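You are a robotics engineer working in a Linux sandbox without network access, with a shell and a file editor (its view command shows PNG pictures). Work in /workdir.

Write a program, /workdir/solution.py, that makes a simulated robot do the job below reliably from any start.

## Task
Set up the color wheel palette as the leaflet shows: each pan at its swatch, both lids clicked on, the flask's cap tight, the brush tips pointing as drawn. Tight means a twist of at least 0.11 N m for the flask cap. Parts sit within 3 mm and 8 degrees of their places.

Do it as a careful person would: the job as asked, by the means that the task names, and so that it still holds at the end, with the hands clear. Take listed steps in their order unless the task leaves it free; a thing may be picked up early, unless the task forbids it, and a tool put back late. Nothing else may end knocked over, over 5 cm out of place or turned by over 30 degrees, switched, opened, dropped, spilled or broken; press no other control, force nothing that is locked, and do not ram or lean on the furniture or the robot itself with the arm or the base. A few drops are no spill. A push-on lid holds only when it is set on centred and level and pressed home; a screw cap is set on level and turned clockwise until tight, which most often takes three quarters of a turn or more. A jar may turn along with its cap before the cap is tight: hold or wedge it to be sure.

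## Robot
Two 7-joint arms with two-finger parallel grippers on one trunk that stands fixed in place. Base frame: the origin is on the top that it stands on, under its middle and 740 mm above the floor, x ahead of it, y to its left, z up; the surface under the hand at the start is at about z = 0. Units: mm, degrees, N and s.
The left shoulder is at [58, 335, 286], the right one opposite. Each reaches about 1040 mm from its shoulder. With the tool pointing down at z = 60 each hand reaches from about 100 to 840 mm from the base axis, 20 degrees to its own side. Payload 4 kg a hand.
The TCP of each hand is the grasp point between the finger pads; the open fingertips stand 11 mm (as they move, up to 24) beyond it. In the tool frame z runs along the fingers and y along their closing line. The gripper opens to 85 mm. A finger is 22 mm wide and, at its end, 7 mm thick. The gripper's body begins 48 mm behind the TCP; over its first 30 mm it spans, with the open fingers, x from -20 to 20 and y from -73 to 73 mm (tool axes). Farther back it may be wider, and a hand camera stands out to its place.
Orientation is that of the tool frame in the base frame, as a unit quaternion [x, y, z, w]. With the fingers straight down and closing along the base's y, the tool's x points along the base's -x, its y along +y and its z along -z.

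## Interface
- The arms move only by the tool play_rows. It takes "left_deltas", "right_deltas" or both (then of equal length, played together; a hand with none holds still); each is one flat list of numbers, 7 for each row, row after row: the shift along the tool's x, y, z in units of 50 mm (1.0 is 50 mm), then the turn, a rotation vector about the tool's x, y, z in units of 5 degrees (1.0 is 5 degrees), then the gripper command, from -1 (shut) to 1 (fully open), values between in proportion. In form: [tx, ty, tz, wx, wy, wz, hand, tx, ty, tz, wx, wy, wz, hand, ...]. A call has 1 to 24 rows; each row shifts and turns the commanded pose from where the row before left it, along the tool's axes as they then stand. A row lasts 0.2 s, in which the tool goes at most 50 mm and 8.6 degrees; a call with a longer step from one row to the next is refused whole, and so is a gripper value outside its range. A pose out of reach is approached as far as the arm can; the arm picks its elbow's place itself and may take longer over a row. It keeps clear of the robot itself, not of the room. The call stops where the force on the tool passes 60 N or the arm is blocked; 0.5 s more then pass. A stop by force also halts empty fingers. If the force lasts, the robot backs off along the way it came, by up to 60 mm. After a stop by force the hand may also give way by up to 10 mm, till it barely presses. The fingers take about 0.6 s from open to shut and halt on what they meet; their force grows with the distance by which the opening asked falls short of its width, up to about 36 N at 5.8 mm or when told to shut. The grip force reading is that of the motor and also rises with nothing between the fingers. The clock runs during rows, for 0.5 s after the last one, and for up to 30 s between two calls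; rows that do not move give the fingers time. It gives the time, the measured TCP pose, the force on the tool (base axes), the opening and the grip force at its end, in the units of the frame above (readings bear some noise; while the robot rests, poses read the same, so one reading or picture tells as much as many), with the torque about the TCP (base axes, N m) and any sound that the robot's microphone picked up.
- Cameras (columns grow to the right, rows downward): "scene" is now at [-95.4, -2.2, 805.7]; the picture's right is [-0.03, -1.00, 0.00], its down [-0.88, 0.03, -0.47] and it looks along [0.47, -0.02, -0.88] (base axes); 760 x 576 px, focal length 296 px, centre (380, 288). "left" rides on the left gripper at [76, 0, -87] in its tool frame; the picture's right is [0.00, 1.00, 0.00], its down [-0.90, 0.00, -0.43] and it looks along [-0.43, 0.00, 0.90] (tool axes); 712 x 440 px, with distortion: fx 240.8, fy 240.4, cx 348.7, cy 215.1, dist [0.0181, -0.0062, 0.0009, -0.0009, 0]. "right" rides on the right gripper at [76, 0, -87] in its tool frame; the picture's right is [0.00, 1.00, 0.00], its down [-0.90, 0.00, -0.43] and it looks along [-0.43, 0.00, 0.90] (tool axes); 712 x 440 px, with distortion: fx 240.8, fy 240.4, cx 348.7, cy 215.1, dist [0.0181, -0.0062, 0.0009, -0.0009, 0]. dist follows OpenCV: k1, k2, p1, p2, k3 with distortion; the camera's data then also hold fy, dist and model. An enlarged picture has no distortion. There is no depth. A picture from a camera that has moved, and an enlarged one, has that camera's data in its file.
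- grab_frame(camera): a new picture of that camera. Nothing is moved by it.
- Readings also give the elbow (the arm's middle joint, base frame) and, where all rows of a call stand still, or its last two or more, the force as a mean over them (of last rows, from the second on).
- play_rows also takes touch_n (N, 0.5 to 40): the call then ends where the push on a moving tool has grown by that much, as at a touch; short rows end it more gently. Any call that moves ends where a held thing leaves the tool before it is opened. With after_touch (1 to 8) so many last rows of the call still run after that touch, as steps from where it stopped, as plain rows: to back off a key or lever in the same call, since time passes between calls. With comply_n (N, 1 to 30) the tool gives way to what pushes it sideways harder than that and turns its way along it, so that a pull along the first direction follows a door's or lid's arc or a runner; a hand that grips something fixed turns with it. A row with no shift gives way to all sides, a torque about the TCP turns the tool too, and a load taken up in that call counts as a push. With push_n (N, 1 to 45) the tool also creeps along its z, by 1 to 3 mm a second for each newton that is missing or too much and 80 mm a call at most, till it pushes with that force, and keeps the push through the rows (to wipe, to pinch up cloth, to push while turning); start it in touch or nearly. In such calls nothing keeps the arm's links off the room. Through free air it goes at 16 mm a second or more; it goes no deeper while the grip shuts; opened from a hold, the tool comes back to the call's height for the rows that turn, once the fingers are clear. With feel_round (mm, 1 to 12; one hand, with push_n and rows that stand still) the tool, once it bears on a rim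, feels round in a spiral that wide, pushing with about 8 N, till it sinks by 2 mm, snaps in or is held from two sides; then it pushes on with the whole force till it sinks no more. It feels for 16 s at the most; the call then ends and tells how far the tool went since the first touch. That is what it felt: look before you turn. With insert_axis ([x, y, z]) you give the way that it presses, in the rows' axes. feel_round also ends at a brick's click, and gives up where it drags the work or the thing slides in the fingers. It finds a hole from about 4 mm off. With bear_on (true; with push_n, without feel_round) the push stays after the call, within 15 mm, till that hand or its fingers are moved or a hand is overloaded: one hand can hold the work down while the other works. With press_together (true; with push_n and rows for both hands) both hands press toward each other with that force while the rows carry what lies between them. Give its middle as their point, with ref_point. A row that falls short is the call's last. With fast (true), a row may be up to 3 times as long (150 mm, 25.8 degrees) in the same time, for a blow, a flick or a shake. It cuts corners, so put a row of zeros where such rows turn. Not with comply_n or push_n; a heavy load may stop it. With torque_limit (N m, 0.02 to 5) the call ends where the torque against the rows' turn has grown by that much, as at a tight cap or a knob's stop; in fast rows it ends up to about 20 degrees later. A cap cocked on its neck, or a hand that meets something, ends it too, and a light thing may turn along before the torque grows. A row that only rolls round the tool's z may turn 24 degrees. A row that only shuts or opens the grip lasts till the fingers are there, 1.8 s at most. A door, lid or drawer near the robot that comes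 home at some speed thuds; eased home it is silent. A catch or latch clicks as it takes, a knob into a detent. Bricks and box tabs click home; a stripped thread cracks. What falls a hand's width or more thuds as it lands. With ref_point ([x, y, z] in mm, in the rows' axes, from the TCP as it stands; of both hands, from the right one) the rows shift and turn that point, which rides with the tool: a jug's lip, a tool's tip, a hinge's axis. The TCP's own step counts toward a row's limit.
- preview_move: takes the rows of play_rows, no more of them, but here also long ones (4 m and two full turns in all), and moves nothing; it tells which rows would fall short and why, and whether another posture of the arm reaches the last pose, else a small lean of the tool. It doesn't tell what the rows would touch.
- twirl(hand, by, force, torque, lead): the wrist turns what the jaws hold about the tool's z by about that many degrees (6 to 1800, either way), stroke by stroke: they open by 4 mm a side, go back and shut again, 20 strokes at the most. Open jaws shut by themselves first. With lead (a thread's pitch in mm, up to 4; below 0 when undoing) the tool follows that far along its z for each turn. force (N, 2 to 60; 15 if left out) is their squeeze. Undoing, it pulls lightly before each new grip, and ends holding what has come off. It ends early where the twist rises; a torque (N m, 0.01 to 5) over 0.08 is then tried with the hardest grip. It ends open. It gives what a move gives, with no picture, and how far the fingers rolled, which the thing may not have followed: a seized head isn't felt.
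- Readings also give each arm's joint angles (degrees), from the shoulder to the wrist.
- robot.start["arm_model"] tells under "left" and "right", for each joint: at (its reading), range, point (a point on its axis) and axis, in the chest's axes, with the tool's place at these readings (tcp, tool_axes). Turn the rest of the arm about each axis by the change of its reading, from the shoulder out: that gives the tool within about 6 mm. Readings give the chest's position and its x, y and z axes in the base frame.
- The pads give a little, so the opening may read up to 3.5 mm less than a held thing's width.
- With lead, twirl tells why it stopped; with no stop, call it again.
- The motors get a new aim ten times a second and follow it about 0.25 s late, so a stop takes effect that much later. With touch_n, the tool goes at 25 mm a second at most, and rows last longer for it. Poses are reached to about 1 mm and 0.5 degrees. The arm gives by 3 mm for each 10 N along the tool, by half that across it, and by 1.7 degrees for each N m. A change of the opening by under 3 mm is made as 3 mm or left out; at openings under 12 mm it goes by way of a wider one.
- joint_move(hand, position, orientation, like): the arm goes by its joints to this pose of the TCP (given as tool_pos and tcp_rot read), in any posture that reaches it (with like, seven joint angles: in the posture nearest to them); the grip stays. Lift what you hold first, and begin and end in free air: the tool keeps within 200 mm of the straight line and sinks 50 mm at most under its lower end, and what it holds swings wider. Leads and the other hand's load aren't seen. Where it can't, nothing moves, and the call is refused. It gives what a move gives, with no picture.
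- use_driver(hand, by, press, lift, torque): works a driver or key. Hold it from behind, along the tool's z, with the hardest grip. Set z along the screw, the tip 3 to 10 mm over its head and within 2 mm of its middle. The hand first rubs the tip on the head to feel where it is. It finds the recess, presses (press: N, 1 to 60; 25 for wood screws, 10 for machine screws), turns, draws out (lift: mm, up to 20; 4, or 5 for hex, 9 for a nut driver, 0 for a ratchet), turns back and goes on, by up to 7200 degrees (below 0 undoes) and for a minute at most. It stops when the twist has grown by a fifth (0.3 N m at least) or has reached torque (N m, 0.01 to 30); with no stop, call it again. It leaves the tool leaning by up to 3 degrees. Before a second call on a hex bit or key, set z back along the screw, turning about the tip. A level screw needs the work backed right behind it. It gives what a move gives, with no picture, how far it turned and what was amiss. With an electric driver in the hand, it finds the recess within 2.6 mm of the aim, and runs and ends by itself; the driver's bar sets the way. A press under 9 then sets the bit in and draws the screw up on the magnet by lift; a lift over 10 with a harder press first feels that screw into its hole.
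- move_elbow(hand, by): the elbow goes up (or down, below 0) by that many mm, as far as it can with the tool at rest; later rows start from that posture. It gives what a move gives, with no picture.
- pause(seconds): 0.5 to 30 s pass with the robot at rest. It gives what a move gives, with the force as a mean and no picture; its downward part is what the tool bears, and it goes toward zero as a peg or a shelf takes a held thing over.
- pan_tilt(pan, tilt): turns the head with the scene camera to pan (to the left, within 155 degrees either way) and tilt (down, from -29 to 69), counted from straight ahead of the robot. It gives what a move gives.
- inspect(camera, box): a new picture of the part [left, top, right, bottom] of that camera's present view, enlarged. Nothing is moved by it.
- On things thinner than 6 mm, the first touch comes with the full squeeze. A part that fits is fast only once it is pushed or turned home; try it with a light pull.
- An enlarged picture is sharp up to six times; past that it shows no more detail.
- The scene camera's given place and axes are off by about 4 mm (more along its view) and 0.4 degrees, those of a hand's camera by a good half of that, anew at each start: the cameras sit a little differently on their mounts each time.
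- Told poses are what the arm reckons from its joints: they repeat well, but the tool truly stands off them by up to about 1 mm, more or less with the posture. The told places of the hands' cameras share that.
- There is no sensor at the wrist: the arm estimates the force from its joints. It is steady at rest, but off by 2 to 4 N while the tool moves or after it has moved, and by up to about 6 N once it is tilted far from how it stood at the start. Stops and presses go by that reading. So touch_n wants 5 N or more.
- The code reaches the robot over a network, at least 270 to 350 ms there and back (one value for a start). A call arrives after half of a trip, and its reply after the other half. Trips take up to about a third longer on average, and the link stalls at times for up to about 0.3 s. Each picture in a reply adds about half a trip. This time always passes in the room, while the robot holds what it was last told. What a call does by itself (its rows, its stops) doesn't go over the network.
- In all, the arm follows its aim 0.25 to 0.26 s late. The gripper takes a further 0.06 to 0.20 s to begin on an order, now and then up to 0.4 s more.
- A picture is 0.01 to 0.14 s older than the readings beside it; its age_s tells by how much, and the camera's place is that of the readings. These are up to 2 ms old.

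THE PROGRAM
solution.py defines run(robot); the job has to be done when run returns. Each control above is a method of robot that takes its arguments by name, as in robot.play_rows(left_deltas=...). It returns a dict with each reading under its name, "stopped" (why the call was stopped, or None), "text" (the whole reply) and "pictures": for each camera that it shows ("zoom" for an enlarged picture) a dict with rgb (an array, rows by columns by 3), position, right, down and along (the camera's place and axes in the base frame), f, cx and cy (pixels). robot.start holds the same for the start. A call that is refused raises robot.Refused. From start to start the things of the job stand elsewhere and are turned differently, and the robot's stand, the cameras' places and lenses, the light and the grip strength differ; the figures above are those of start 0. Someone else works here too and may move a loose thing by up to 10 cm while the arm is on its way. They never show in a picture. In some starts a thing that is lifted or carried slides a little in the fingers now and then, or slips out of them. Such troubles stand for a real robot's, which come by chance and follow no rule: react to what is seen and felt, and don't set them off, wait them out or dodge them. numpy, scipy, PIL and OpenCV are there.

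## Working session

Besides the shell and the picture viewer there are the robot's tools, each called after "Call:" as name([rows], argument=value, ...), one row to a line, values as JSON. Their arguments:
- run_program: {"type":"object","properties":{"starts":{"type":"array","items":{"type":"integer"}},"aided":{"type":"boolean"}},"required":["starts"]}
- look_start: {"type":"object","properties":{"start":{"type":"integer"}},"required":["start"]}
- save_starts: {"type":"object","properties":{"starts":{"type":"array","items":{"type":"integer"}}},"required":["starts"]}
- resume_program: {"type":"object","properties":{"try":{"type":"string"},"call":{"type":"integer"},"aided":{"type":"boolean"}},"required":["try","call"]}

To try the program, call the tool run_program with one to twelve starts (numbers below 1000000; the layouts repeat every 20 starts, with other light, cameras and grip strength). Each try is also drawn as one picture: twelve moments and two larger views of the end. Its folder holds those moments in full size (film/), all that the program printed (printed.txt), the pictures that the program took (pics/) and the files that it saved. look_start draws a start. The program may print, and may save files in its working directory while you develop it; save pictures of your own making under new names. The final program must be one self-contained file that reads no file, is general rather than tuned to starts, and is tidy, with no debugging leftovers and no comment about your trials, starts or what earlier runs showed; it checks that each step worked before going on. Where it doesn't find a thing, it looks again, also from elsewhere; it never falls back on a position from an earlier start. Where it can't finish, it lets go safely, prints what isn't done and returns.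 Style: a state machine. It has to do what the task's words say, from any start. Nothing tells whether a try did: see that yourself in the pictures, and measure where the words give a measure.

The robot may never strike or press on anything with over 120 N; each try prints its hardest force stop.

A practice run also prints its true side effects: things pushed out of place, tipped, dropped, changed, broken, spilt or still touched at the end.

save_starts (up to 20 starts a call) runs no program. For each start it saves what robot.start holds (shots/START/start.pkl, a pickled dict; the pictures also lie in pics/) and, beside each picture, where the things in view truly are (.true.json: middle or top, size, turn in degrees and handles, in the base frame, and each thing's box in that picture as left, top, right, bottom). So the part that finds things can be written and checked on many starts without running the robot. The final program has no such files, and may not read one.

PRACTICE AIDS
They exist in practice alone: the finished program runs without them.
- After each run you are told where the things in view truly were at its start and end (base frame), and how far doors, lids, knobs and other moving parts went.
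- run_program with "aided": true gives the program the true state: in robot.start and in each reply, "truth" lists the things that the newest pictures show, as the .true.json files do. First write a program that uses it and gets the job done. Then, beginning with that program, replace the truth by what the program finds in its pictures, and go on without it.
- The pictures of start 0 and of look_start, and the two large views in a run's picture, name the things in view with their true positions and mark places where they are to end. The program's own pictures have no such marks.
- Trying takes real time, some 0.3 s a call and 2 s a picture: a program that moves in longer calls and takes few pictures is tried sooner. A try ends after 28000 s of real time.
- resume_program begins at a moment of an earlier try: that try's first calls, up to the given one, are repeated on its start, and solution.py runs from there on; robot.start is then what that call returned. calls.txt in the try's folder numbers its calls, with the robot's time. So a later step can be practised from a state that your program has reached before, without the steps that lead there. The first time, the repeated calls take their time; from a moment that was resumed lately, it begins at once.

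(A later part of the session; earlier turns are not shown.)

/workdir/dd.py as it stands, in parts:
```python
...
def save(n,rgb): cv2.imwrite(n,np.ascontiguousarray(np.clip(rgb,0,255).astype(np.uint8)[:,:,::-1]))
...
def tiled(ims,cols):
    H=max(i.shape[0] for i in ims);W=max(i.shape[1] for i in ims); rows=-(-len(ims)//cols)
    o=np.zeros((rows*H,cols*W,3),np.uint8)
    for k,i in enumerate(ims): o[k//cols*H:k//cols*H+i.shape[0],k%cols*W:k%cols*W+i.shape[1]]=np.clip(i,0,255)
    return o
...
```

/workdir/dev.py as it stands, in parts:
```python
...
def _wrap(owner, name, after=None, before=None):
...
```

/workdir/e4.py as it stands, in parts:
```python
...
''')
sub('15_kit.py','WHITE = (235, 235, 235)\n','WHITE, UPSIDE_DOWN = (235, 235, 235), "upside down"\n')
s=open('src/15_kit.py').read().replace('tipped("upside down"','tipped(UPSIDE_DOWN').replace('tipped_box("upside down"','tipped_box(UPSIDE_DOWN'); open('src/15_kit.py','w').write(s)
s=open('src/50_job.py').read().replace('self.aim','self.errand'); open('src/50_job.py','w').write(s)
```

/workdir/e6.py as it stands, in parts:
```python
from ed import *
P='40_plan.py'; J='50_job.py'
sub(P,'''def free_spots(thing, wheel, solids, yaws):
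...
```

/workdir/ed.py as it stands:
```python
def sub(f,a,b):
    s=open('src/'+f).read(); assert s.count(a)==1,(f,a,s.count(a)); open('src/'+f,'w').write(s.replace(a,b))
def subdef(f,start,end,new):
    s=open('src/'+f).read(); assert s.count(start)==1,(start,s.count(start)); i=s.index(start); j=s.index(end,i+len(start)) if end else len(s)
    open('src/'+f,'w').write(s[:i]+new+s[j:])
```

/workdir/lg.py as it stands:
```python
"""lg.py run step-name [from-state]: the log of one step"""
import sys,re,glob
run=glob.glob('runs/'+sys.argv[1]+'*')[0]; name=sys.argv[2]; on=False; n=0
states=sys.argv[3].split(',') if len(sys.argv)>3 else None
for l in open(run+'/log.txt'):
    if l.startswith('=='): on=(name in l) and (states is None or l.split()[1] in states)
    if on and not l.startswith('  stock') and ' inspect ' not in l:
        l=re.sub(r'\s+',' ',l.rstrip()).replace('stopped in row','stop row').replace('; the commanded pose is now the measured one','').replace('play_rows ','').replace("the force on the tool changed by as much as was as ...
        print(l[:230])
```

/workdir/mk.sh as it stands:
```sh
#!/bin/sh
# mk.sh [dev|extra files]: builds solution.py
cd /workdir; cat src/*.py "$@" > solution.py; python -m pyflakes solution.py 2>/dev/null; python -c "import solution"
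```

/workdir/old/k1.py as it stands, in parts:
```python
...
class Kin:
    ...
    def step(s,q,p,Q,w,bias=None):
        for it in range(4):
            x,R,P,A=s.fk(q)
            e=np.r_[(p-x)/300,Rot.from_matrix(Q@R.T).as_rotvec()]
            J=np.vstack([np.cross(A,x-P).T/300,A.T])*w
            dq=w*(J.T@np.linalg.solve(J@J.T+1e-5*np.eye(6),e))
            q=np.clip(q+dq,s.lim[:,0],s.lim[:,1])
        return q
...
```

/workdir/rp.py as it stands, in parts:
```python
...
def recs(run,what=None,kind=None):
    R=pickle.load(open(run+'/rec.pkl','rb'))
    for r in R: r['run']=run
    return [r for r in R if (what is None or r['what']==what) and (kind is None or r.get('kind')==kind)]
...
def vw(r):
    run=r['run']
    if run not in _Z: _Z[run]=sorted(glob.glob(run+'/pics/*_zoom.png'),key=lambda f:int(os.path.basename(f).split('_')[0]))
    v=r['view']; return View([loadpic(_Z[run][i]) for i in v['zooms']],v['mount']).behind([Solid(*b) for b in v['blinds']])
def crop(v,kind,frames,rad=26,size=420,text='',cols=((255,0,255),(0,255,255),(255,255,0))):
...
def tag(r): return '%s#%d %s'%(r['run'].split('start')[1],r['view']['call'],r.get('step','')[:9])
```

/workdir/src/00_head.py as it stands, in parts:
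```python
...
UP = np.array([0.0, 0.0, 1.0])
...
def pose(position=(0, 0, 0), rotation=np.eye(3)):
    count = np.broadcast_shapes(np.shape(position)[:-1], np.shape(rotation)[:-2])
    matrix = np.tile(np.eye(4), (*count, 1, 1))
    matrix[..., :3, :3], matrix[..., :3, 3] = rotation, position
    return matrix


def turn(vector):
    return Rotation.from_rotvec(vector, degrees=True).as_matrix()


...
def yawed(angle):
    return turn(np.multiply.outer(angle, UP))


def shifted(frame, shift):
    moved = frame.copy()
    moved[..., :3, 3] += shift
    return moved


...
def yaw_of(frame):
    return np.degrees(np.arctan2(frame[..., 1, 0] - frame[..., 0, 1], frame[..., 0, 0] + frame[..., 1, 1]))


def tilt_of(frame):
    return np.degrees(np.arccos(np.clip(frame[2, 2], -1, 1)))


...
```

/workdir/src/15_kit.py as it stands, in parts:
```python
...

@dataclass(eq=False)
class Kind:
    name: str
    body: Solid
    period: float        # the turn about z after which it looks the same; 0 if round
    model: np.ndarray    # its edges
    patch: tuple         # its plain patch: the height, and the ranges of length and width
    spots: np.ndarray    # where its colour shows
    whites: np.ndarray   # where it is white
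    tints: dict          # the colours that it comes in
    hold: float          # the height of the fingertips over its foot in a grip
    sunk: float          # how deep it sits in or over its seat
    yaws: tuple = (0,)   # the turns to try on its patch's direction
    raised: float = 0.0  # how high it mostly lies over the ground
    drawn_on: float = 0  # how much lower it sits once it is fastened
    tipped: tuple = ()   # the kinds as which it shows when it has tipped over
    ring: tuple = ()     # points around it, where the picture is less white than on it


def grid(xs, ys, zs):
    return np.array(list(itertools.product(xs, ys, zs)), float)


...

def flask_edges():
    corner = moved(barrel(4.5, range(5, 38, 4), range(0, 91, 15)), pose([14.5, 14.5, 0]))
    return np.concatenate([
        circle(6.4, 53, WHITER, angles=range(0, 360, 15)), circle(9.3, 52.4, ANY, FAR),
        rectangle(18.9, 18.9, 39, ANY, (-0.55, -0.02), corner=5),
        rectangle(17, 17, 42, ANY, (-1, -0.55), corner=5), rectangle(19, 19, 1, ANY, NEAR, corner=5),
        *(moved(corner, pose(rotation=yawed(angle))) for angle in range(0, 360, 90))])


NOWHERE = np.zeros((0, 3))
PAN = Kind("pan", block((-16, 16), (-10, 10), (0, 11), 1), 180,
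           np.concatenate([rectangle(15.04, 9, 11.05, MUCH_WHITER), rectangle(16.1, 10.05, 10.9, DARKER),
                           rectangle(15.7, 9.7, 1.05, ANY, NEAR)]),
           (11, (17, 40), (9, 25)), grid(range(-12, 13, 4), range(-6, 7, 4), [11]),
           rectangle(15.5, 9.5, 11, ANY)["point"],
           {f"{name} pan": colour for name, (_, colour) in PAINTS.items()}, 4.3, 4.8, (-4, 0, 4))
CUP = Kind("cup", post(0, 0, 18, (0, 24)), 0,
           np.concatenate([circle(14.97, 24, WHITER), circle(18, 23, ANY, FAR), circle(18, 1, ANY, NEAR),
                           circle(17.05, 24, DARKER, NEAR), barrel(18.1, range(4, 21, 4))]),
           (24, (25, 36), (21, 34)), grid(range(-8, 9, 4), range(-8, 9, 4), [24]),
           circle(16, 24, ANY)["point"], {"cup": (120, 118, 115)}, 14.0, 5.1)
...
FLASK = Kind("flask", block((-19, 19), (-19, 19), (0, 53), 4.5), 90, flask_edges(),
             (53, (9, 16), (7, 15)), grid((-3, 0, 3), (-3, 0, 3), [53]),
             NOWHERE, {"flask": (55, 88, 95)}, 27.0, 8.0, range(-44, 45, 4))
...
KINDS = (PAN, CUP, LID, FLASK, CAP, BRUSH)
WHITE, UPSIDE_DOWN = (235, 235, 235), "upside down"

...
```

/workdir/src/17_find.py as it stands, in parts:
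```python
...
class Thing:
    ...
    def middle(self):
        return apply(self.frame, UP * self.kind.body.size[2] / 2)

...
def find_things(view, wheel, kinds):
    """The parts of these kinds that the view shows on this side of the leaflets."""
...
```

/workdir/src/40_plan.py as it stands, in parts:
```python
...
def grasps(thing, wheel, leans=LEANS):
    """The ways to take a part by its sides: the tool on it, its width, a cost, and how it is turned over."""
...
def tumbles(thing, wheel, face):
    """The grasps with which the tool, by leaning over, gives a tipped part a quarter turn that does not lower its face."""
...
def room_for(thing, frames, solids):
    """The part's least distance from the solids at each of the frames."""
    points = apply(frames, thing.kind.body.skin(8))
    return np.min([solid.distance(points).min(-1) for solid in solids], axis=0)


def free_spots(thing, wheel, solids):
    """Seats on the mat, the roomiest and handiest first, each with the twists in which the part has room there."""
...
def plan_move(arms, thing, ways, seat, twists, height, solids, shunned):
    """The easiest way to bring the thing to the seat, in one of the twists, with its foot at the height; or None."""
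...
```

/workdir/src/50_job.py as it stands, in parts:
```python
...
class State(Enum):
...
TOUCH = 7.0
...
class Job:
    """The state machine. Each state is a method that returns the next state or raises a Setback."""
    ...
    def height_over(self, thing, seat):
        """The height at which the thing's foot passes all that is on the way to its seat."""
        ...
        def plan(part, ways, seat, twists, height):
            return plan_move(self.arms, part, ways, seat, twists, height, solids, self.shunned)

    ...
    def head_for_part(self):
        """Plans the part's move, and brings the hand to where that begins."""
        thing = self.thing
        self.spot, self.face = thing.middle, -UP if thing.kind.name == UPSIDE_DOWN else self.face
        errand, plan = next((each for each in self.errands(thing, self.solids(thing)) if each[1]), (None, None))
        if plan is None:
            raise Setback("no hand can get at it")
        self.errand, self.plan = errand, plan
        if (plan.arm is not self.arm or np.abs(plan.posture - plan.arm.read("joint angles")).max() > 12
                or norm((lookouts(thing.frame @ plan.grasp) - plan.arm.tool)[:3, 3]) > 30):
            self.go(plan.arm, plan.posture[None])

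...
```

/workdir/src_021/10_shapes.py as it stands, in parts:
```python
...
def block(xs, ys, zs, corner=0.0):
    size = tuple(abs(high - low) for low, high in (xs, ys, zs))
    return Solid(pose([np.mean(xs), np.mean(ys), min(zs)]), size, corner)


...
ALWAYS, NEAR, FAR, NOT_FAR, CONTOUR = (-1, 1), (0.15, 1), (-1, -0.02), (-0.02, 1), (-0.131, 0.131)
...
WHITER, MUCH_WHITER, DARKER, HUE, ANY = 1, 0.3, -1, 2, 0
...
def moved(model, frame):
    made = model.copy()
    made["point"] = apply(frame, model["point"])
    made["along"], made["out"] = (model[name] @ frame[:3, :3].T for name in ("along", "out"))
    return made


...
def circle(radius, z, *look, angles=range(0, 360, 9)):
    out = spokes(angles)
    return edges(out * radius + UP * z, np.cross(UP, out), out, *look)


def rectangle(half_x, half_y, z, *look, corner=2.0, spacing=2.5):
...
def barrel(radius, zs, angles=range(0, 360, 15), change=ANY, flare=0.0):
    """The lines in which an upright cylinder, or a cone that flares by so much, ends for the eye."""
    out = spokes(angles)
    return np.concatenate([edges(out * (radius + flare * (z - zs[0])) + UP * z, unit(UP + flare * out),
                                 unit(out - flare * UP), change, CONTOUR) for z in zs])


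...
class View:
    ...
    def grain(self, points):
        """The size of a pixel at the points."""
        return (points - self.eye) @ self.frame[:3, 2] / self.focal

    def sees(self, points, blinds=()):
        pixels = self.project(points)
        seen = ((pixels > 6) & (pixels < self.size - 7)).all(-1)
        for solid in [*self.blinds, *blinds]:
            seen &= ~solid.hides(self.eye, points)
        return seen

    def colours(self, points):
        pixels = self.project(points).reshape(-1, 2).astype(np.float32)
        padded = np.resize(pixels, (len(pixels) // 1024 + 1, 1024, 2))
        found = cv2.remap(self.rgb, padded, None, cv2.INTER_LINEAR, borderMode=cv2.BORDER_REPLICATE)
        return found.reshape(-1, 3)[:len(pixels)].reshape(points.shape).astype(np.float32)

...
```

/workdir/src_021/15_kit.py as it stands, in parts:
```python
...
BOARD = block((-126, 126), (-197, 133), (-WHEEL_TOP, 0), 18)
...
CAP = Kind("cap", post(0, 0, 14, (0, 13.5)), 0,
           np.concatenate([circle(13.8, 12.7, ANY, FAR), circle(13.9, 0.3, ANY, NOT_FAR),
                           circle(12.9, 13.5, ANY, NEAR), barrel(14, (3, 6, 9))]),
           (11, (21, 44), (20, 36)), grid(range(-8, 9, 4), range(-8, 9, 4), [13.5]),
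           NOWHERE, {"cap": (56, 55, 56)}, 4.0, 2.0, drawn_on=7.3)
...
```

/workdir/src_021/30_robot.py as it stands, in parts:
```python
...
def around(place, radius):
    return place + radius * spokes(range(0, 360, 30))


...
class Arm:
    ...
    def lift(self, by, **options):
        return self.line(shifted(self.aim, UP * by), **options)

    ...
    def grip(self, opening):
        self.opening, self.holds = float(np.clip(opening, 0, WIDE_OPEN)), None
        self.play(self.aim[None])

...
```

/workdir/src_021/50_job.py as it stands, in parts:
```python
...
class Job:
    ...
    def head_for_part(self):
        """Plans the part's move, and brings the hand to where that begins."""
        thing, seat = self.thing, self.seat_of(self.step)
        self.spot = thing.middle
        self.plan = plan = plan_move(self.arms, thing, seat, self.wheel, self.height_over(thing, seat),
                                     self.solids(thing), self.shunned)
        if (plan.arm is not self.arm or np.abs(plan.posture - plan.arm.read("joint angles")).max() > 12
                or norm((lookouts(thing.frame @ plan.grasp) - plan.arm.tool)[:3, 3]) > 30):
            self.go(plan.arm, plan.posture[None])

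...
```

```bash
cd /workdir; python - <<'EOF'
from ed import *
sub('15_kit.py','''    ring: tuple = ()     # points around it, where the picture is less white than on it
''','''    ring: tuple = ()     # points around it, where the picture is less white than on it
    face: tuple = ()     # the way in which a tipped part's top points, where that shows
''')
subdef('15_kit.py','def flask_edges():','NOWHERE =','''def flask_walls():
    corner = moved(barrel(4.5, range(5, 38, 4), range(0, 91, 15)), pose([14.5, 14.5, 0]))
    return np.concatenate([moved(corner, pose(rotation=yawed(angle))) for angle in range(0, 360, 90)])


def flask_edges():
    return np.concatenate([
        circle(6.4, 53, WHITER, angles=range(0, 360, 15)), circle(9.3, 52.4, ANY, FAR),
        rectangle(18.9, 18.9, 39, ANY, (-0.55, -0.02), corner=5),
        rectangle(17, 17, 42, ANY, (-1, -0.55), corner=5), rectangle(19, 19, 1, ANY, NEAR, corner=5), flask_walls()])


''')
subdef('15_kit.py','WHITE, UPSIDE_DOWN =','@dataclass(eq=False)\nclass Step','''WHITE = (235, 235, 235)


def tipped(name, size, period, model, colour, yaws, face=()):
    """The kind for a part that has tipped over; quarter turns about its x axis right it."""
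    x, y, z = size
    return Kind(name, block((-x / 2, x / 2), (-y / 2, y / 2), (0, z), 1 if period else x / 2), period, model,
                (z, (0.8 * max(x, y), 1.4 * max(x, y)), (0.7 * min(x, y), 1.3 * min(x, y) + 0.4 * z)),
                grid((-x / 4, 0, x / 4), (-y / 4, 0, y / 4), [z]), NOWHERE, {name: colour}, max(z / 2 - 5, 2), 0, yaws,
                ring=rectangle(x / 2 + 9, y / 2 + 9, z, ANY)["point"] if colour == WHITE else (), face=face)


def tipped_box(name, x, y, z, face=()):
    corners = [moved(barrel(0.5, np.arange(3, z - 1, 2.5), range(0, 91, 15)), pose([a - 0.5, b - 0.5, 0]))
               for a, b in ((x / 2, y / 2), (y / 2, x / 2)) * 2]
    model = np.concatenate([rectangle(x / 2, y / 2, z, DARKER), rectangle(x / 2, y / 2, 0.5, ANY, NEAR),
                            *(moved(corner, pose(rotation=yawed(90 * n))) for n, corner in enumerate(corners))])
    return tipped(name, (x, y, z), 180, model, WHITE, range(-12, 13, 4), face)


def on_its_side(kind, period, upright_edges, colour, face=()):
    width, _, height = kind.body.size
    model = moved(np.concatenate(upright_edges), pose([0, height / 2, width / 2], turn([90, 0, 0])))
    return tipped("on its side", (width, height, width), period, model, colour, range(0, period, 10), face)


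CUP_WALL = barrel(18, np.arange(2, 23, 2.5))
PAN.tipped = (tipped_box("on its side", 32, 11, 20), tipped_box("on its end", 20, 11, 32),
              tipped_box("upside down", 32, 20, 11, -UP))
CUP.tipped = (on_its_side(CUP, 180, [CUP_WALL, *(circle(18, z, ANY, NOT_FAR) for z in (0, 24))], WHITE),
              tipped("upside down", CUP.body.size, 0,
                     np.concatenate([CUP_WALL, circle(18, 24, DARKER), circle(18, 0.5, ANY, NEAR)]), WHITE, [0], -UP))
FLASK.tipped = (on_its_side(FLASK, 360, [flask_walls(), barrel(9.3, range(45, 53, 2)), circle(9.3, 53, ANY, NOT_FAR),
                                         rectangle(18.7, 18.7, 0.3, ANY, NOT_FAR, corner=5),
                                         rectangle(17, 17, 42, ANY, NOT_FAR, corner=5)], (170, 200, 210), (0, -1, 0)),)


''')
sub('50_job.py','''        self.spot, self.face = thing.middle, -UP if thing.kind.name == UPSIDE_DOWN else self.face
''','''        self.spot = thing.middle
        if len(thing.kind.face):
            self.face = thing.frame[:3, :3] @ thing.kind.face
''')
EOF
cat > f5.py <<'EOF'
from rp import *
R=[r for r in recs('runs/024_start75','stock') if r['view']['call']>1000]
K=FLASK.tipped[0]; ims=[]; p=np.array([388,-124,25.]); n=0; hit=0
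for r in R[::3]:
    v=vw(r)
    if not v.sees(around(p,30)).all(): continue
    F=[t for t in find_things(v,r['wheel'],KINDS+FLASK.tipped) if t.kind is K]
    print(r['view']['call'],'%.2f'%v.grain(p),[(t.middle.round(1),round(float(yaw_of(t.frame))),round(float(tilt_of(t.frame))),round(t.agreement,2),round(t.oddness,2)) for t in F], v.colours(p+UP*19))
    if len(ims)<12: ims.append(crop(v,K,[F[0].frame if F else pose(p-UP*19,yawed(0))],50,400,tag(r)))
    n+=1
    if n>20: break
save('v/d5.png',tiled(ims,4))
EOF
python f5.py
```

```text
1005 0.27 [(array([ 388.2, -124.9,   25.3]), 1, 0, np.float64(0.91), np.float64(0.15))] [193. 217. 217.]
1025 0.59 [(array([ 387.3, -123.9,   25.3]), 0, 0, np.float64(0.89), np.float64(0.13))] [184. 212. 211.]
1092 0.66 [] [198. 219. 220.]
1392 0.46 [(array([ 387.1, -124. ,   25.1]), 1, 0, np.float64(0.8), np.float64(0.05))] [198. 234. 241.]
1424 0.43 [(array([ 387.7, -122.5,   25.1]), 2, 0, np.float64(0.92), np.float64(0.04))] [186. 220. 227.]
1472 0.26 [(array([ 388. , -125. ,   25.2]), 1, 0, np.float64(0.82), np.float64(0.13))] [193. 216. 219.]
1487 0.24 [(array([ 388. , -124.7,   25.3]), 1, 0, np.float64(0.88), np.float64(0.15))] [186. 209. 212.]
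1502 0.24 [(array([ 387.9, -124.9,   25.2]), 2, 0, np.float64(0.87), np.float64(0.14))] [187. 211. 213.]
1517 0.27 [(array([ 388.1, -124.9,   25.3]), 1, 0, np.float64(0.88), np.float64(0.15))] [207. 234. 236.]
1744 0.39 [] [194. 229. 236.]
1778 0.43 [(array([ 388.9, -122.9,   25.2]), 1, 0, np.float64(0.8), np.float64(0.06))] [183. 217. 224.]
1861 0.39 [] [181. 207. 210.]
1893 0.27 [(array([ 388.5, -124.7,   25.3]), 0, 0, np.float64(0.82), np.float64(0.13))] [193. 218. 221.]
1908 0.26 [(array([ 387.9, -124.8,   24.9]), 2, 0, np.float64(0.92), np.float64(0.15))] [196. 219. 222.]
1923 0.26 [(array([ 388.2, -124.6,   25.3]), 0, 0, np.float64(0.84), np.float64(0.14))] [197. 223. 225.]
```

View /workdir/v/d5.png

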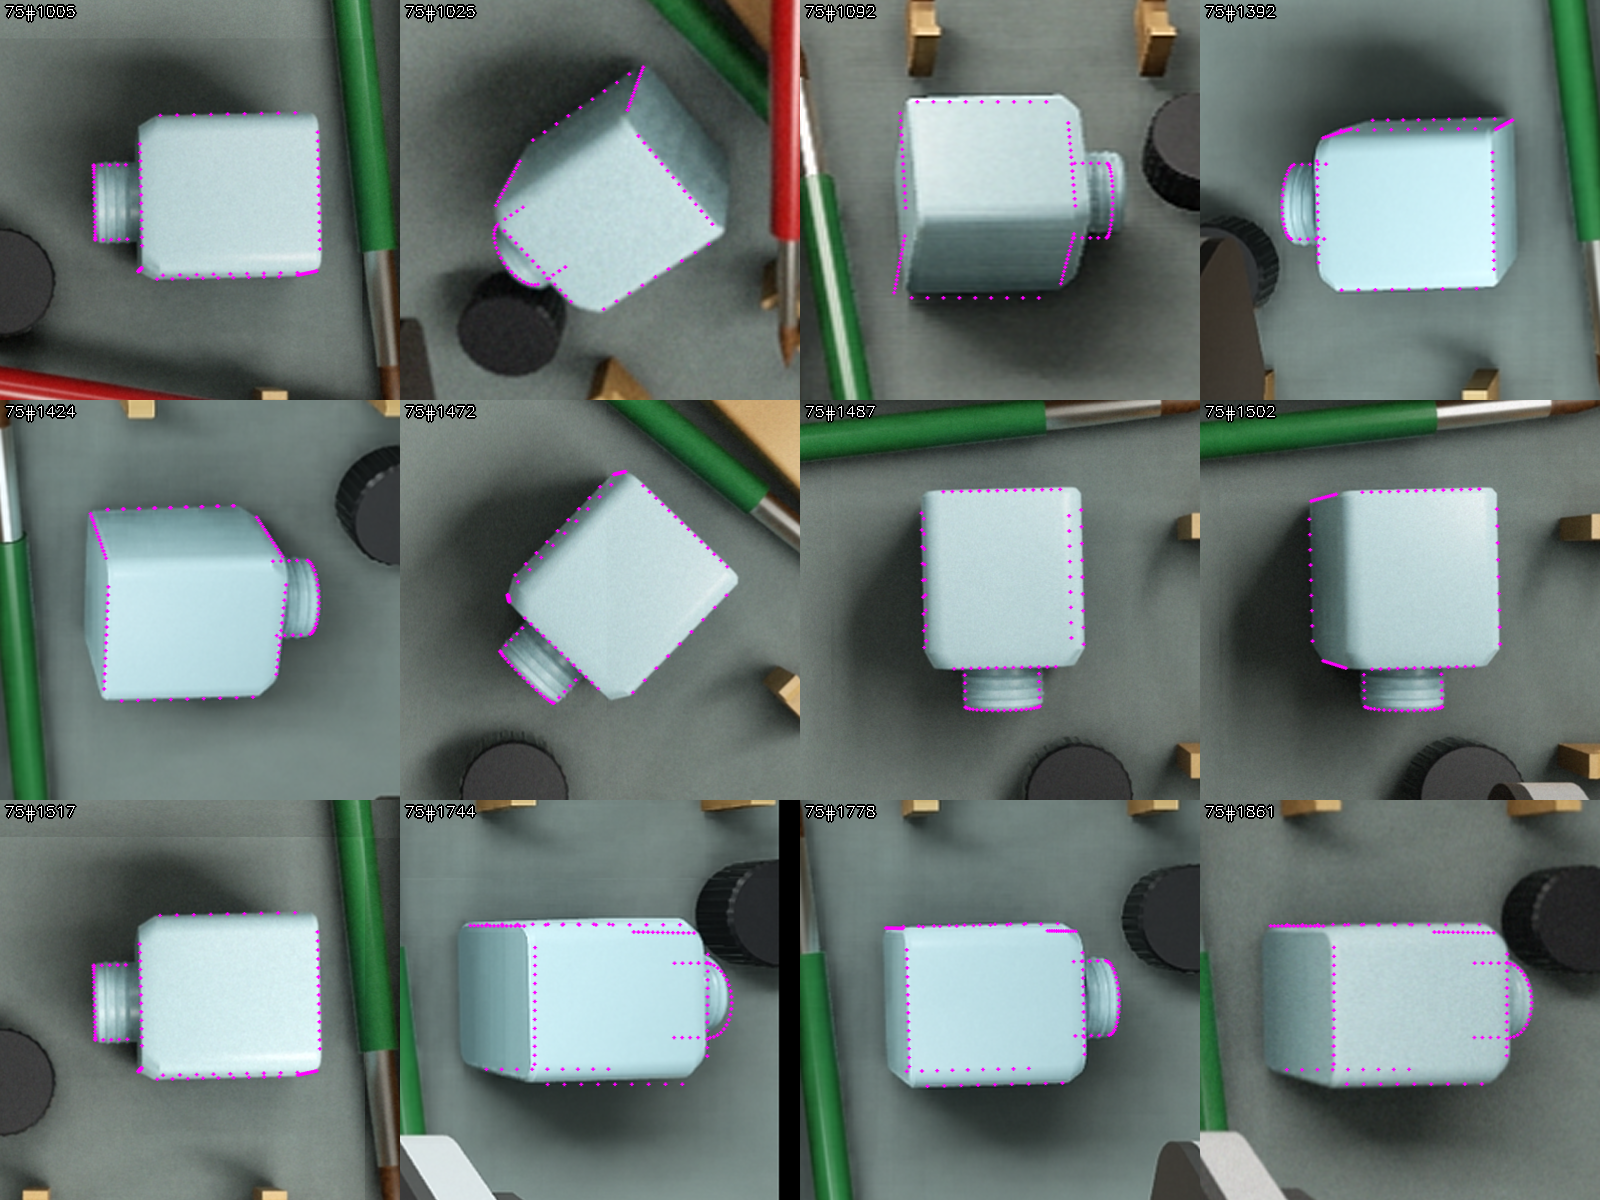

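```bash
cd /workdir; cat > inj2.py <<'EOF'


# ================= dev: deliberate tipping and wedging (never part of the final file)
_DONE = set(); _errands = Job.errands
def _mischief(self, thing, solids):
    name = self.step.name; n = self.steps.index(self.step)
    if name not in _DONE and thing.kind in (PAN, CUP, FLASK, CAP):
        if thing.kind in (PAN, CAP):
            for x in (-60, 0, 60, -90, 90):
                for yaw in ((30, 150), (0, 180), (90, 270))[n % 3]:
                    side = 1 if thing.kind is PAN else -1
                    reach = 14 if thing.kind is CAP else 16 * abs(np.sin(np.radians(yaw))) + 10 * abs(np.cos(np.radians(yaw)))
                    seat = self.wheel @ pose([x, (124.5 if side > 0 else -190.5) + side * (reach + 1.5), -17], yawed(yaw))
                    if room_for(thing, seat[None], [s for s in solids if s.size != BOARD.size]) > 3:
                        yield State.LAY, plan_move(self.arms, thing, grasps(thing, self.wheel), shifted(seat, [0, 0, 21]), pose()[None], 55, solids, [])
        else:
            for seat, twists in free_spots(thing, self.wheel, solids):
                yield State.LAY, plan_move(self.arms, thing, tumbles(thing, self.wheel, np.zeros(3)), seat, twists, self.height_over(thing, seat) + 15, solids, [])
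    yield from _errands(self, thing, solids)
Job.errands = _mischief
_wrap(Job, 'lay', before=lambda job: _DONE.add(job.step.name))
_sd = Job.set_down
def _drop(self):
    if self.thing.kind in (PAN, CAP) and self.plan is not None and self.plan.seat[2, 3] > 20:
        self.arm.lift(self.plan.seat[2, 3] - self.plan.height, step=3, touch_n=TOUCH); self.arm.grip(self.arm.holds + 7)
    else: _sd(self)
Job.set_down = _drop
_choose = Job.choose
def _short(self):
    for s in self.steps[3:12] + self.steps[13:16] + self.steps[18:]: s.setbacks = 99
    o = _choose(self)
    return State.END if o is State.INSPECT else o
Job.choose = _short
EOF
./mk.sh dev.py inj2.py
```

```text
(no output)
```

Call:
run_program(starts=[80,81,82], aided=true)

```text
start 80: the program ran to its end; ended at 1048 s after 415 calls; force stops 0; side effects: none; picture: runs/025_start80/film.png
truly, at the start (base frame, mm): lemon whole pan middle [296.0, 283.0, 12.0], turned 175.0 degrees; ochre whole pan middle [240.0, 247.0, 12.0], turned 3.0 degrees; orange whole pan middle [420.0, 257.0, 12.0], turned 91.0 degrees; scarlet whole pan middle [426.0, 195.0, 12.0], turned -6.0 degrees; rose whole pan middle [349.0, 190.0, 12.0], turned -116.0 degrees; violet whole pan middle [204.0, 371.0, 6.0], turned -98.0 degrees; ultramarine whole pan middle [364.0, 247.0, 12.0], turned 0.0 degrees; turquoise whole pan middle [240.0, 195.0, 12.0], turned 5.0 degrees; sap green whole pan middle [302.0, 195.0, 12.0], turned 0.0 degrees; umber whole pan middle [240.0, 299.0, 12.0], turned 4.0 degrees; gray whole pan middle [412.0, 301.0, 12.0], turned -159.0 degrees; black whole pan middle [351.0, 305.0, 12.0], turned -153.0 degrees; dipper cup middle [240.0, -220.0, 18.0], turned -90.0 degrees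; dipper cup middle [155.0, -306.0, 12.0], turned 20.0 degrees; square water flask middle [383.0, -220.0, 33.0], turned -87.0 degrees; red travel brush middle [445.0, -253.0, 23.0], turned -160.0 degrees
truly, at the end (base frame, mm): lemon whole pan middle [296.0, 283.0, 12.0], turned 175.0 degrees; ochre whole pan middle [417.0, -21.0, 29.0], turned 150.0 degrees; orange whole pan middle [383.0, -53.0, 29.0], turned -60.0 degrees; scarlet whole pan middle [339.0, -65.0, 29.0], turned -90.0 degrees; rose whole pan middle [349.0, 190.0, 12.0], turned -116.0 degrees; violet whole pan middle [204.0, 371.0, 6.0], turned -98.0 degrees; ultramarine whole pan middle [364.0, 247.0, 12.0], turned 0.0 degrees; turquoise whole pan middle [239.0, 196.0, 12.0], turned 7.0 degrees; sap green whole pan middle [303.0, 198.0, 12.0], turned 1.0 degrees; umber whole pan middle [240.0, 299.0, 12.0], turned 4.0 degrees; gray whole pan middle [412.0, 301.0, 12.0], turned -159.0 degrees; black whole pan middle [351.0, 305.0, 12.0], turned -153.0 degrees; dipper cup middle [225.0, -306.0, 24.0], turned 73.0 degrees; dipper cup middle [340.0, 70.0, 35.0], turned 21.0 degrees; square water flask middle [243.0, -211.0, 33.0], turned 92.0 degrees; red travel brush middle [445.0, -253.0, 23.0], turned -160.0 degrees
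scarlet pan, lay: it is laid aside
scarlet pan, drag: it is drawn into the open
orange pan, lay: it is laid aside
ochre pan, lay: it is laid aside
left cup, lay: it is laid aside
flask, lay: it is laid aside
flask, search: it was not found
flask, search: it was not found
Not done: lemon pan, turquoise pan, ultramarine pan, violet pan, rose pan, black pan, gray pan, umber pan, sap green pan, right cup, left cup's lid, right cup's lid, flask, flask's cap, green brush, red brush.

start 81: the program ran to its end; ended at 979 s after 418 calls; force stops 0; side effects: none; picture: runs/025_start81/film.png
truly, at the start (base frame, mm): lemon whole pan middle [252.0, 347.0, 12.0], turned 4.0 degrees; ochre whole pan middle [190.0, 347.0, 12.0], turned 3.0 degrees; orange whole pan middle [376.0, 347.0, 12.0], turned -3.0 degrees; scarlet whole pan middle [376.0, 295.0, 12.0], turned -6.0 degrees; rose whole pan middle [314.0, 295.0, 12.0], turned 0.0 degrees; violet whole pan middle [257.0, 439.0, 9.0], turned -26.0 degrees; ultramarine whole pan middle [314.0, 347.0, 12.0], turned 0.0 degrees; turquoise whole pan middle [190.0, 295.0, 12.0], turned 5.0 degrees; sap green whole pan middle [252.0, 295.0, 12.0], turned 0.0 degrees; umber whole pan middle [193.0, 433.0, 11.0], turned -54.0 degrees; gray whole pan middle [376.0, 399.0, 12.0], turned 1.0 degrees; black whole pan middle [314.0, 399.0, 12.0], turned 2.0 degrees; dipper cup middle [299.0, -292.0, 12.0], turned 69.0 degrees; dipper cup middle [59.0, -176.0, 12.0], turned -143.0 degrees; square water flask middle [333.0, -120.0, 33.0], turned -87.0 degrees; red travel brush middle [395.0, -153.0, 23.0], turned -160.0 degrees
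truly, at the end (base frame, mm): lemon whole pan middle [252.0, 347.0, 12.0], turned 4.0 degrees; ochre whole pan middle [366.0, 79.0, 29.0], turned 150.0 degrees; orange whole pan middle [333.0, 46.0, 29.0], turned -60.0 degrees; scarlet whole pan middle [290.0, 35.0, 29.0], turned 90.0 degrees; rose whole pan middle [314.0, 295.0, 12.0], turned 0.0 degrees; violet whole pan middle [257.0, 439.0, 9.0], turned -26.0 degrees; ultramarine whole pan middle [314.0, 347.0, 12.0], turned 0.0 degrees; turquoise whole pan middle [188.0, 298.0, 12.0], turned 14.0 degrees; sap green whole pan middle [253.0, 295.0, 12.0], turned 0.0 degrees; umber whole pan middle [193.0, 433.0, 11.0], turned -54.0 degrees; gray whole pan middle [376.0, 399.0, 12.0], turned 1.0 degrees; black whole pan middle [314.0, 399.0, 12.0], turned 2.0 degrees; dipper cup middle [290.0, 170.0, 35.0], turned 69.0 degrees; dipper cup middle [269.0, -136.0, 24.0], turned -120.0 degrees; square water flask middle [332.0, -178.0, 47.0], turned -90.0 degrees; red travel brush middle [395.0, -153.0, 23.0], turned -160.0 degrees
scarlet pan, lay: it is laid aside
scarlet pan, drag: it is drawn into the open
scarlet pan, drag: it is drawn into the open
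scarlet pan, drag: it is drawn into the open
orange pan, lay: it is laid aside
ochre pan, lay: it is laid aside
left cup, lay: it is laid aside
flask, lay: it is laid aside
flask, lay: it is turned over or laid aside
flask, grasp: it is not where it was seen
flask, grasp: it is not where it was seen
flask, grasp: it is not where it was seen
flask, grasp: it is not where it was seen
flask, grasp: it is not where it was seen
flask, seat: it does not show in the fingers
flask, lay: it is turned over or laid aside
flask, grasp: it is not where it was seen
flask, grasp: it is not where it was seen
flask, grasp: it is not where it was seen
Not done: lemon pan, turquoise pan, ultramarine pan, violet pan, rose pan, black pan, gray pan, umber pan, sap green pan, right cup, left cup's lid, right cup's lid, flask, flask's cap, green brush, red brush.

start 82: the program ran to its end; ended at 784 s after 311 calls; force stops 0; side effects: none; picture: runs/025_start82/film.png
truly, at the start (base frame, mm): lemon whole pan middle [315.0, 294.0, 12.0], turned -16.0 degrees; ochre whole pan middle [240.0, 297.0, 12.0], turned 3.0 degrees; orange whole pan middle [426.0, 297.0, 12.0], turned -3.0 degrees; scarlet whole pan middle [426.0, 245.0, 12.0], turned -6.0 degrees; rose whole pan middle [364.0, 245.0, 12.0], turned 0.0 degrees; violet whole pan middle [278.0, 422.0, 6.0], turned 163.0 degrees; ultramarine whole pan middle [364.0, 297.0, 12.0], turned 0.0 degrees; turquoise whole pan middle [240.0, 245.0, 12.0], turned 5.0 degrees; sap green whole pan middle [302.0, 245.0, 12.0], turned 0.0 degrees; umber whole pan middle [217.0, 386.0, 10.0], turned -46.0 degrees; gray whole pan middle [444.0, 356.0, 12.0], turned -172.0 degrees; black whole pan middle [354.0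, 355.0, 12.0], turned -167.0 degrees; dipper cup middle [115.0, -161.0, 12.0], turned 63.0 degrees; dipper cup middle [110.0, -252.0, 12.0], turned 102.0 degrees; square water flask middle [383.0, -170.0, 33.0], turned -87.0 degrees; red travel brush middle [445.0, -203.0, 23.0], turned -156.0 degrees
truly, at the end (base frame, mm): lemon whole pan middle [315.0, 294.0, 12.0], turned -16.0 degrees; ochre whole pan middle [417.0, 29.0, 29.0], turned 150.0 degrees; orange whole pan middle [384.0, -4.0, 29.0], turned 120.0 degrees; scarlet whole pan middle [340.0, -15.0, 29.0], turned -91.0 degrees; rose whole pan middle [364.0, 245.0, 12.0], turned 0.0 degrees; violet whole pan middle [278.0, 422.0, 6.0], turned 163.0 degrees; ultramarine whole pan middle [364.0, 297.0, 12.0], turned 0.0 degrees; turquoise whole pan middle [240.0, 245.0, 12.0], turned 5.0 degrees; sap green whole pan middle [308.0, 242.0, 12.0], turned -3.0 degrees; umber whole pan middle [217.0, 386.0, 10.0], turned -46.0 degrees; gray whole pan middle [444.0, 356.0, 12.0], turned -172.0 degrees; black whole pan middle [354.0, 355.0, 12.0], turned -167.0 degrees; dipper cup middle [239.0, -184.0, 24.0], turned 100.0 degrees; dipper cup middle [341.0, 119.0, 35.0], turned 74.0 degrees; square water flask middle [340.0, 73.0, 50.0], turned 1.0 degrees; red travel brush middle [445.0, -203.0, 23.0], turned -156.0 degrees
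scarlet pan, lay: it is laid aside
scarlet pan, lay: it is laid aside
orange pan, lay: it is laid aside
ochre pan, lay: it is laid aside
left cup, lay: it is laid aside
flask, lay: it is laid aside
flask, lay: it is turned over or laid aside
flask's cap, lay: it is laid aside
Not done: lemon pan, turquoise pan, ultramarine pan, violet pan, rose pan, black pan, gray pan, umber pan, sap green pan, right cup, left cup's lid, right cup's lid, green brush, red brush.
```

```bash
cd /workdir; python lg.py 025_start80 "flask (" | sed 's/ q \[.*\] to/ to/' | head -32 | cut -c1-200; echo ------;  python lg.py 025_start81 "flask (" | grep -v "^ #\|^==\|wheel"| sed 's/ q \[.*\] to/ to/' | cut -c1-220 | head -50
cat > f6.py <<'EOF'
from rp import *
ims=[]
for run,p,lo in (('runs/025_start80',[243,-211,33],0),('runs/025_start81',[332,-178,47],0)):
    R=recs(run,'stock'); out=[]
    for r in R[::-1]:
        v=vw(r)
        if v.sees(np.array([p],float))[0] and v.grain(np.array(p,float))<0.45: out.append((r,v))
    for r,v in out[::max(len(out)//4,1)][:4]: ims.append(crop(v,PAN,[pose(p)],70,400,tag(r),cols=(None,)))
save('v/d5.png',tiled(ims,4))
EOF
python f6.py
```

```text
== APPROACH flask (real 303 cpu 44)
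 #198 r n3 p[351.5, 70.7, 159.5] F[-0.6, 0.1, -0.2] w43.3 t412
 #199 r n1 p[351.6, 70.8, 159.0] F[-0.5, 0.1, -0.3] w84.6 t414
 #200 joint_move r n0 p[350.2, -499.8, 280.0] F[-1.6, -0.4, 0.3] w84.6 t420
 #201 joint_move l n0 p[381.0, -39.9, 164.1] F[2.4, 1.1, -0.3] w85.0 t430
 plan LAY left flask [ 388.07 -216.41 5.88] yaw 92.3 tilt 0.1 agr 0.89 odd 0.09 vs square wat [ 5. 3.6 -0.6] lean 55 w 38/52 spin 118 h 64 to [ 217.09 -250.65 25.1 ] yaw -150.0 tilt 90.0 face [
 #203 joint_move l n0 p[350.2, 500.2, 279.6] F[0.6, -0.2, 0.4] w85.0 t443
 #204 joint_move r n0 p[394.8, -396.7, 163.6] F[-0.4, -0.9, 2.0] w84.6 t446
 plan LAY right flask [ 384.83 -222.43 6.64] yaw 93.2 tilt 0.0 agr 0.89 odd 0.14 vs square wat [ 1.8 -2.4 0.1] lean 55 w 38/52 spin -3 h 64 to [ 240.04 -263.9 25.1 ] yaw 90.0 tilt 90.0 face [0. 0.
== GRASP flask (real 322 cpu 46)
 #205 r n6 p[388.1, -298.4, 95.5] F[-1.4, -0.5, -0.1] w52.6 t448
 near [ 382.53 -220.86 5.86] yaw 92.9 tilt 0.1 agr 0.96 odd 0.04 moved [-2.3 1.6 -0.8] 0.3 vs square wat [-0.4 -0.9 -0.6]
 #207 r n1 p[385.8, -281.8, 84.4] F[0.1, 0.2, 0.7] w52.6 t450
 #208 r n16 {'touch_n': 7.0} p[383.7, -230.5, 48.8] F[-2.6, -0.1, 1.5] w52.6 t454
 #209 r n1 p[383.4, -239.1, 54.3] F[-1.4, -0.2, 1.2] w52.6 t455
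 #210 r n1 p[383.3, -238.8, 54.0] F[-1.4, -0.2, 1.2] w37.8 t456
== CARRY flask (real 328 cpu 46)
 #211 r n5 p[383.1, -239.1, 112.6] F[-2.0, 0.9, 1.8] w37.8 t458
 #212 r n14 p[240.0, -216.1, 102.4] F[0.3, -0.1, 0.5] w37.8 t462
== LAY flask (real 333 cpu 46)
 #213 r n24 {'touch_n': 7.0} p[239.6, -215.7, 79.1] F[-0.4, 0.2, -0.2] w37.8 t465 stop row 11 (right hand): TOUCH
 #214 r n1 p[239.8, -216.5, 79.3] F[-0.2, 0.9, -1.9] w44.9 t467
!! SETBACK LAY it is laid aside
 #215 r n3 p[239.5, -216.2, 156.4] F[-1.3, 0.7, 0.7] w44.9 t468
 #216 r n1 p[239.7, -216.4, 156.2] F[-1.4, 0.5, -0.1] w84.6 t470
== SEARCH flask (real 339 cpu 46)
 #217 joint_move r n0 p[300.1, -150.1, 219.9] F[-1.7, 0.5, 1.0] w84.6 t478
 #222 joint_move r n0 p[299.4, -249.9, 219.6] F[-0.8, -1.3, -0.4] w84.6 t484
 #227 joint_move r n0 p[300.0, -349.9, 219.5] F[0.4, 1.1, 0.8] w84.6 t490
 #232 joint_move r n0 p[350.4, -500.4, 280.4] F[-0.7, 1.0, -0.5] w84.6 t497
 #233 pan_tilt r n0 p[350.3, -500.1, 280.2] F[-0.8, 0.9, -0.5] w84.6 t499
 #234 grab_frame scene None
------
 plan LAY right flask [ 332.1 -119.28 6.05] yaw 93.2 tilt 0.1 agr 0.92 odd 0.32 vs square wat [-0.9 0.7 -0.4] lean 55 w 38/52 spin -3 h 69 to [ 331.55 -142.97 24.48] yaw 90.0 tilt 90.0 face [0.
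 plan LAY right flask [ 329.99 -118.91 6.24] yaw 93.5 tilt 0.0 agr 0.91 odd 0.23 vs square wat [-3. 1.1 -0.3] lean 55 w 38/52 spin -3 h 69 to [ 331.55 -142.97 24.48] yaw 90.0 tilt 90.0 face [0.
 near [ 330.21 -119.37 5.91] yaw 93.5 tilt 0.1 agr 0.96 odd 0.03 moved [ 0.2 -0.5 -0.3] 0.0 vs square wat [-2.8 0.6 -0.6]
!! SETBACK LAY it is laid aside
 plan LAY right on its side [ 331.28 -116.35 6.27] yaw -179.5 tilt 0.0 agr 0.87 odd 0.21 vs square wat [-0.7 1.7 0.3] lean -35 w 38/52 spin 29 h 71 to [ 322.05 -100.02 31.98] yaw -150.0 tilt 90.0 f
 plan LAY right on its side [ 331.56 -115.91 6.04] yaw -179.8 tilt 0.0 agr 0.89 odd 0.21 vs square wat [-0.4 2.1 0. ] lean -35 w 38/52 spin -0 h 71 to [ 332.04 -157.47 31.93] yaw 180.0 tilt 90.0 fa
 near [ 331.56 -116.48 5.86] yaw -179.7 tilt 0.0 agr 0.95 odd 0.17 moved [ 0. -0.6 -0.2] 0.1 vs square wat [-0.4 1.5 -0.1]
!! SETBACK LAY it is turned over or laid aside
 plan SEAT right flask [ 336.55 -170.73 6.09] yaw -179.6 tilt 0.0 agr 0.71 odd 0.26 vs square wat [ 1.5 4.3 -14.4] lean -0 w 38/52 spin 0 h 59 q [-22. 31. -72. 120. 37. 55. 110.]
 plan SEAT right flask [ 333.11 -170.83 6.1 ] yaw 179.1 tilt 0.1 agr 0.72 odd 0.23 vs square wat [ -1.9 4.2 -14.4] lean -0 w 38/52 spin 1 h 59 q [-22. 31. -72. 121. 36. 55. 109.]
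 plan SEAT right flask [ 333.11 -170.83 6.1 ] yaw 179.1 tilt 0.1 agr 0.66 odd 0.22 vs square wat [ -1.9 4.2 -14.4] lean -0 w 38/52 spin 1 h 59 q [-22. 31. -72. 121. 36. 55. 109.]
!! SETBACK GRASP it is not where it was seen
 plan SEAT right flask [ 338.03 -174.36 6.14] yaw 5.3 tilt 0.0 agr 0.76 odd 0.21 vs square wat [ 3. 0.6 -14.4] lean -0 w 38/52 spin -5 h 59 q [-23. 31. -72. 120. 36. 55. 26.]
 plan SEAT right flask [ 338.03 -174.36 6.14] yaw 5.3 tilt 0.0 agr 0.80 odd 0.21 vs square wat [ 3. 0.6 -14.4] lean -0 w 38/52 spin -5 h 59 q [-23. 31. -72. 120. 36. 55. 26.]
!! SETBACK GRASP it is not where it was seen
 plan SEAT right flask [ 332.58 -174.59 6.07] yaw 84.6 tilt 0.0 agr 0.85 odd 0.31 vs square wat [ -2.4 0.4 -14.4] lean -0 w 38/52 spin 6 h 59 q [-23. 31. -72. 121. 36. 55. -75.]
 plan SEAT right flask [ 332.58 -174.59 6.07] yaw 84.6 tilt 0.0 agr 0.77 odd 0.29 vs square wat [ -2.4 0.4 -14.4] lean -0 w 38/52 spin 6 h 59 q [-23. 31. -72. 121. 36. 55. -75.]
!! SETBACK GRASP it is not where it was seen
 plan SEAT right flask [ 328.94 -176.15 6.13] yaw 175.9 tilt 0.0 agr 0.77 odd 0.24 vs square wat [ -6.1 -1.2 -14.4] lean -0 w 38/52 spin 5 h 59 q [-23. 30. -73. 122. 36. 55. 16.]
 plan SEAT right flask [ 328.94 -176.15 6.13] yaw 175.9 tilt 0.0 agr 0.86 odd 0.23 vs square wat [ -6.1 -1.2 -14.4] lean -0 w 38/52 spin 5 h 59 q [-23. 30. -73. 122. 36. 55. 16.]
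!! SETBACK GRASP it is not where it was seen
 plan SEAT right flask [ 338.44 -172.13 6.27] yaw 0.1 tilt 0.1 agr 0.79 odd 0.26 vs square wat [ 3.5 2.8 -14.2] lean -0 w 38/52 spin 90 h 59 q [ -9. 20. -48. 120. 20. 48. -141.]
 plan SEAT right flask [ 338.44 -172.13 6.27] yaw 0.1 tilt 0.1 agr 0.74 odd 0.24 vs square wat [ 3.5 2.8 -14.2] lean -0 w 38/52 spin 90 h 59 q [ -9. 20. -48. 120. 20. 48. -141.]
!! SETBACK GRASP it is not where it was seen
 plan SEAT right flask [ 330.91 -171.9 6.03] yaw 176.9 tilt 0.0 agr 0.75 odd 0.24 vs square wat [ -4.1 3.1 -14.5] lean -0 w 38/52 spin 4 h 59 q [-22. 30. -72. 121. 36. 55. 106.]
 plan SEAT right flask [ 340.9 -175.05 5.8 ] yaw -179.8 tilt 0.0 agr 0.74 odd 0.24 vs square wat [ 5.9 -0.1 -14.7] lean -0 w 38/52 spin 0 h 59 q [-23. 31. -72. 120. 37. 55. 111.]
 near [ 336.44 -173.86 10.34] yaw -179.5 tilt 2.7 agr 0.53 odd 0.25 moved [-4.5 1.2 4.5] 2.7 vs square wat [ 2.4 0.3 -10.2]
 held [14.78 -0.05 56.04] dr [ 0.1 15.1 0.1] d [14.48 -0.05 5.83] agr 0.59
 off seat [13.53 -0.43 30.99] r[ -0.3 -14.7 0.1]
 held [ 5.93 -0.28 41.59] dr [ 0.1 18.7 -0.5] d [ 5.63 -0.28 -8.62] agr 0.72
 off seat [-5.2 -1.18 28.85] r[-0.1 -3.6 0.5]
 held [ 5.02 -0.4 51.4 ] dr [ 0.2 -5.6 -0.3] d [ 4.72 -0.4 1.19] agr 0.51
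!! SETBACK SEAT it does not show in the fingers
 plan LAY right on its side [ 332.73 -132.36 6.27] yaw -176.7 tilt 0.0 agr 0.92 odd 0.21 vs square wat [-0.3 0.6 0.3] lean -35 w 38/52 spin 27 h 71 to [ 320.97 -100.2 32.51] yaw -150.0 tilt 90.0 fa
 plan LAY right on its side [ 332.69 -131.32 6.03] yaw -175.9 tilt 0.0 agr 0.88 odd 0.19 vs square wat [-0.3 1.7 0. ] lean -35 w 38/52 spin -4 h 71 to [ 330.96 -157.65 32.55] yaw 180.0 tilt 90.0 fa
 near [ 332.49 -131.43 5.93] yaw -175.6 tilt 0.0 agr 0.83 odd 0.17 moved [-0.2 -0.1 -0.1] 0.3 vs square wat [-0.5 1.6 -0.1]
!! SETBACK LAY it is turned over or laid aside
 plan SEAT right flask [ 331.6 -183.39 6.12] yaw -176.9 tilt 0.1 agr 0.76 odd 0.25 vs square wat [ -0.4 -5.4 -14.4] lean -0 w 38/52 spin -3 h 59 q [-25. 30. -73. 122. 36. 54. -65.]
 plan SEAT right flask [ 323.97 -176.82 5.99] yaw 90.1 tilt 0.0 agr 0.83 odd 0.32 vs square wat [ -8. 1.2 -14.5] lean -0 w 38/52 spin 0 h 59 q [-24. 30. -73. 122. 36. 54. -70.]
!! SETBACK GRASP it is not where it was seen
 plan SEAT right flask [ 334.58 -172.78 6.07] yaw -179.3 tilt 0.0 agr 0.73 odd 0.23 vs square wat [ 2.6 5.2 -14.4] lean -0 w 38/52 spin 90 h 59 q [ -9. 20. -49. 121. 20. 48. -141.]
 plan SEAT right flask [ 334.58 -172.78 6.07] yaw -179.3 tilt 0.0 agr 0.68 odd 0.21 vs square wat [ 2.6 5.2 -14.4] lean -0 w 38/52 spin 90 h 59 q [ -9. 20. -49. 121. 20. 48. -141.]
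!! SETBACK GRASP it is not where it was seen
 plan SEAT left flask [ 330.86 -178.25 6.07] yaw -174.5 tilt 0.0 agr 0.87 odd 0.18 vs square wat [ -1.1 -0.3 -14.4] lean -0 w 38/52 spin -5 h 59 q [ 37. 56. -59. 68. 46. 79. 83.]
 plan SEAT left flask [ 330.86 -178.25 6.07] yaw -174.5 tilt 0.0 agr 0.76 odd 0.17 vs square wat [ -1.1 -0.3 -14.4] lean -0 w 38/52 spin -5 h 59 q [ 37. 56. -59. 68. 46. 79. 83.]
!! SETBACK GRASP it is not where it was seen
END real 700 cpu 140
```

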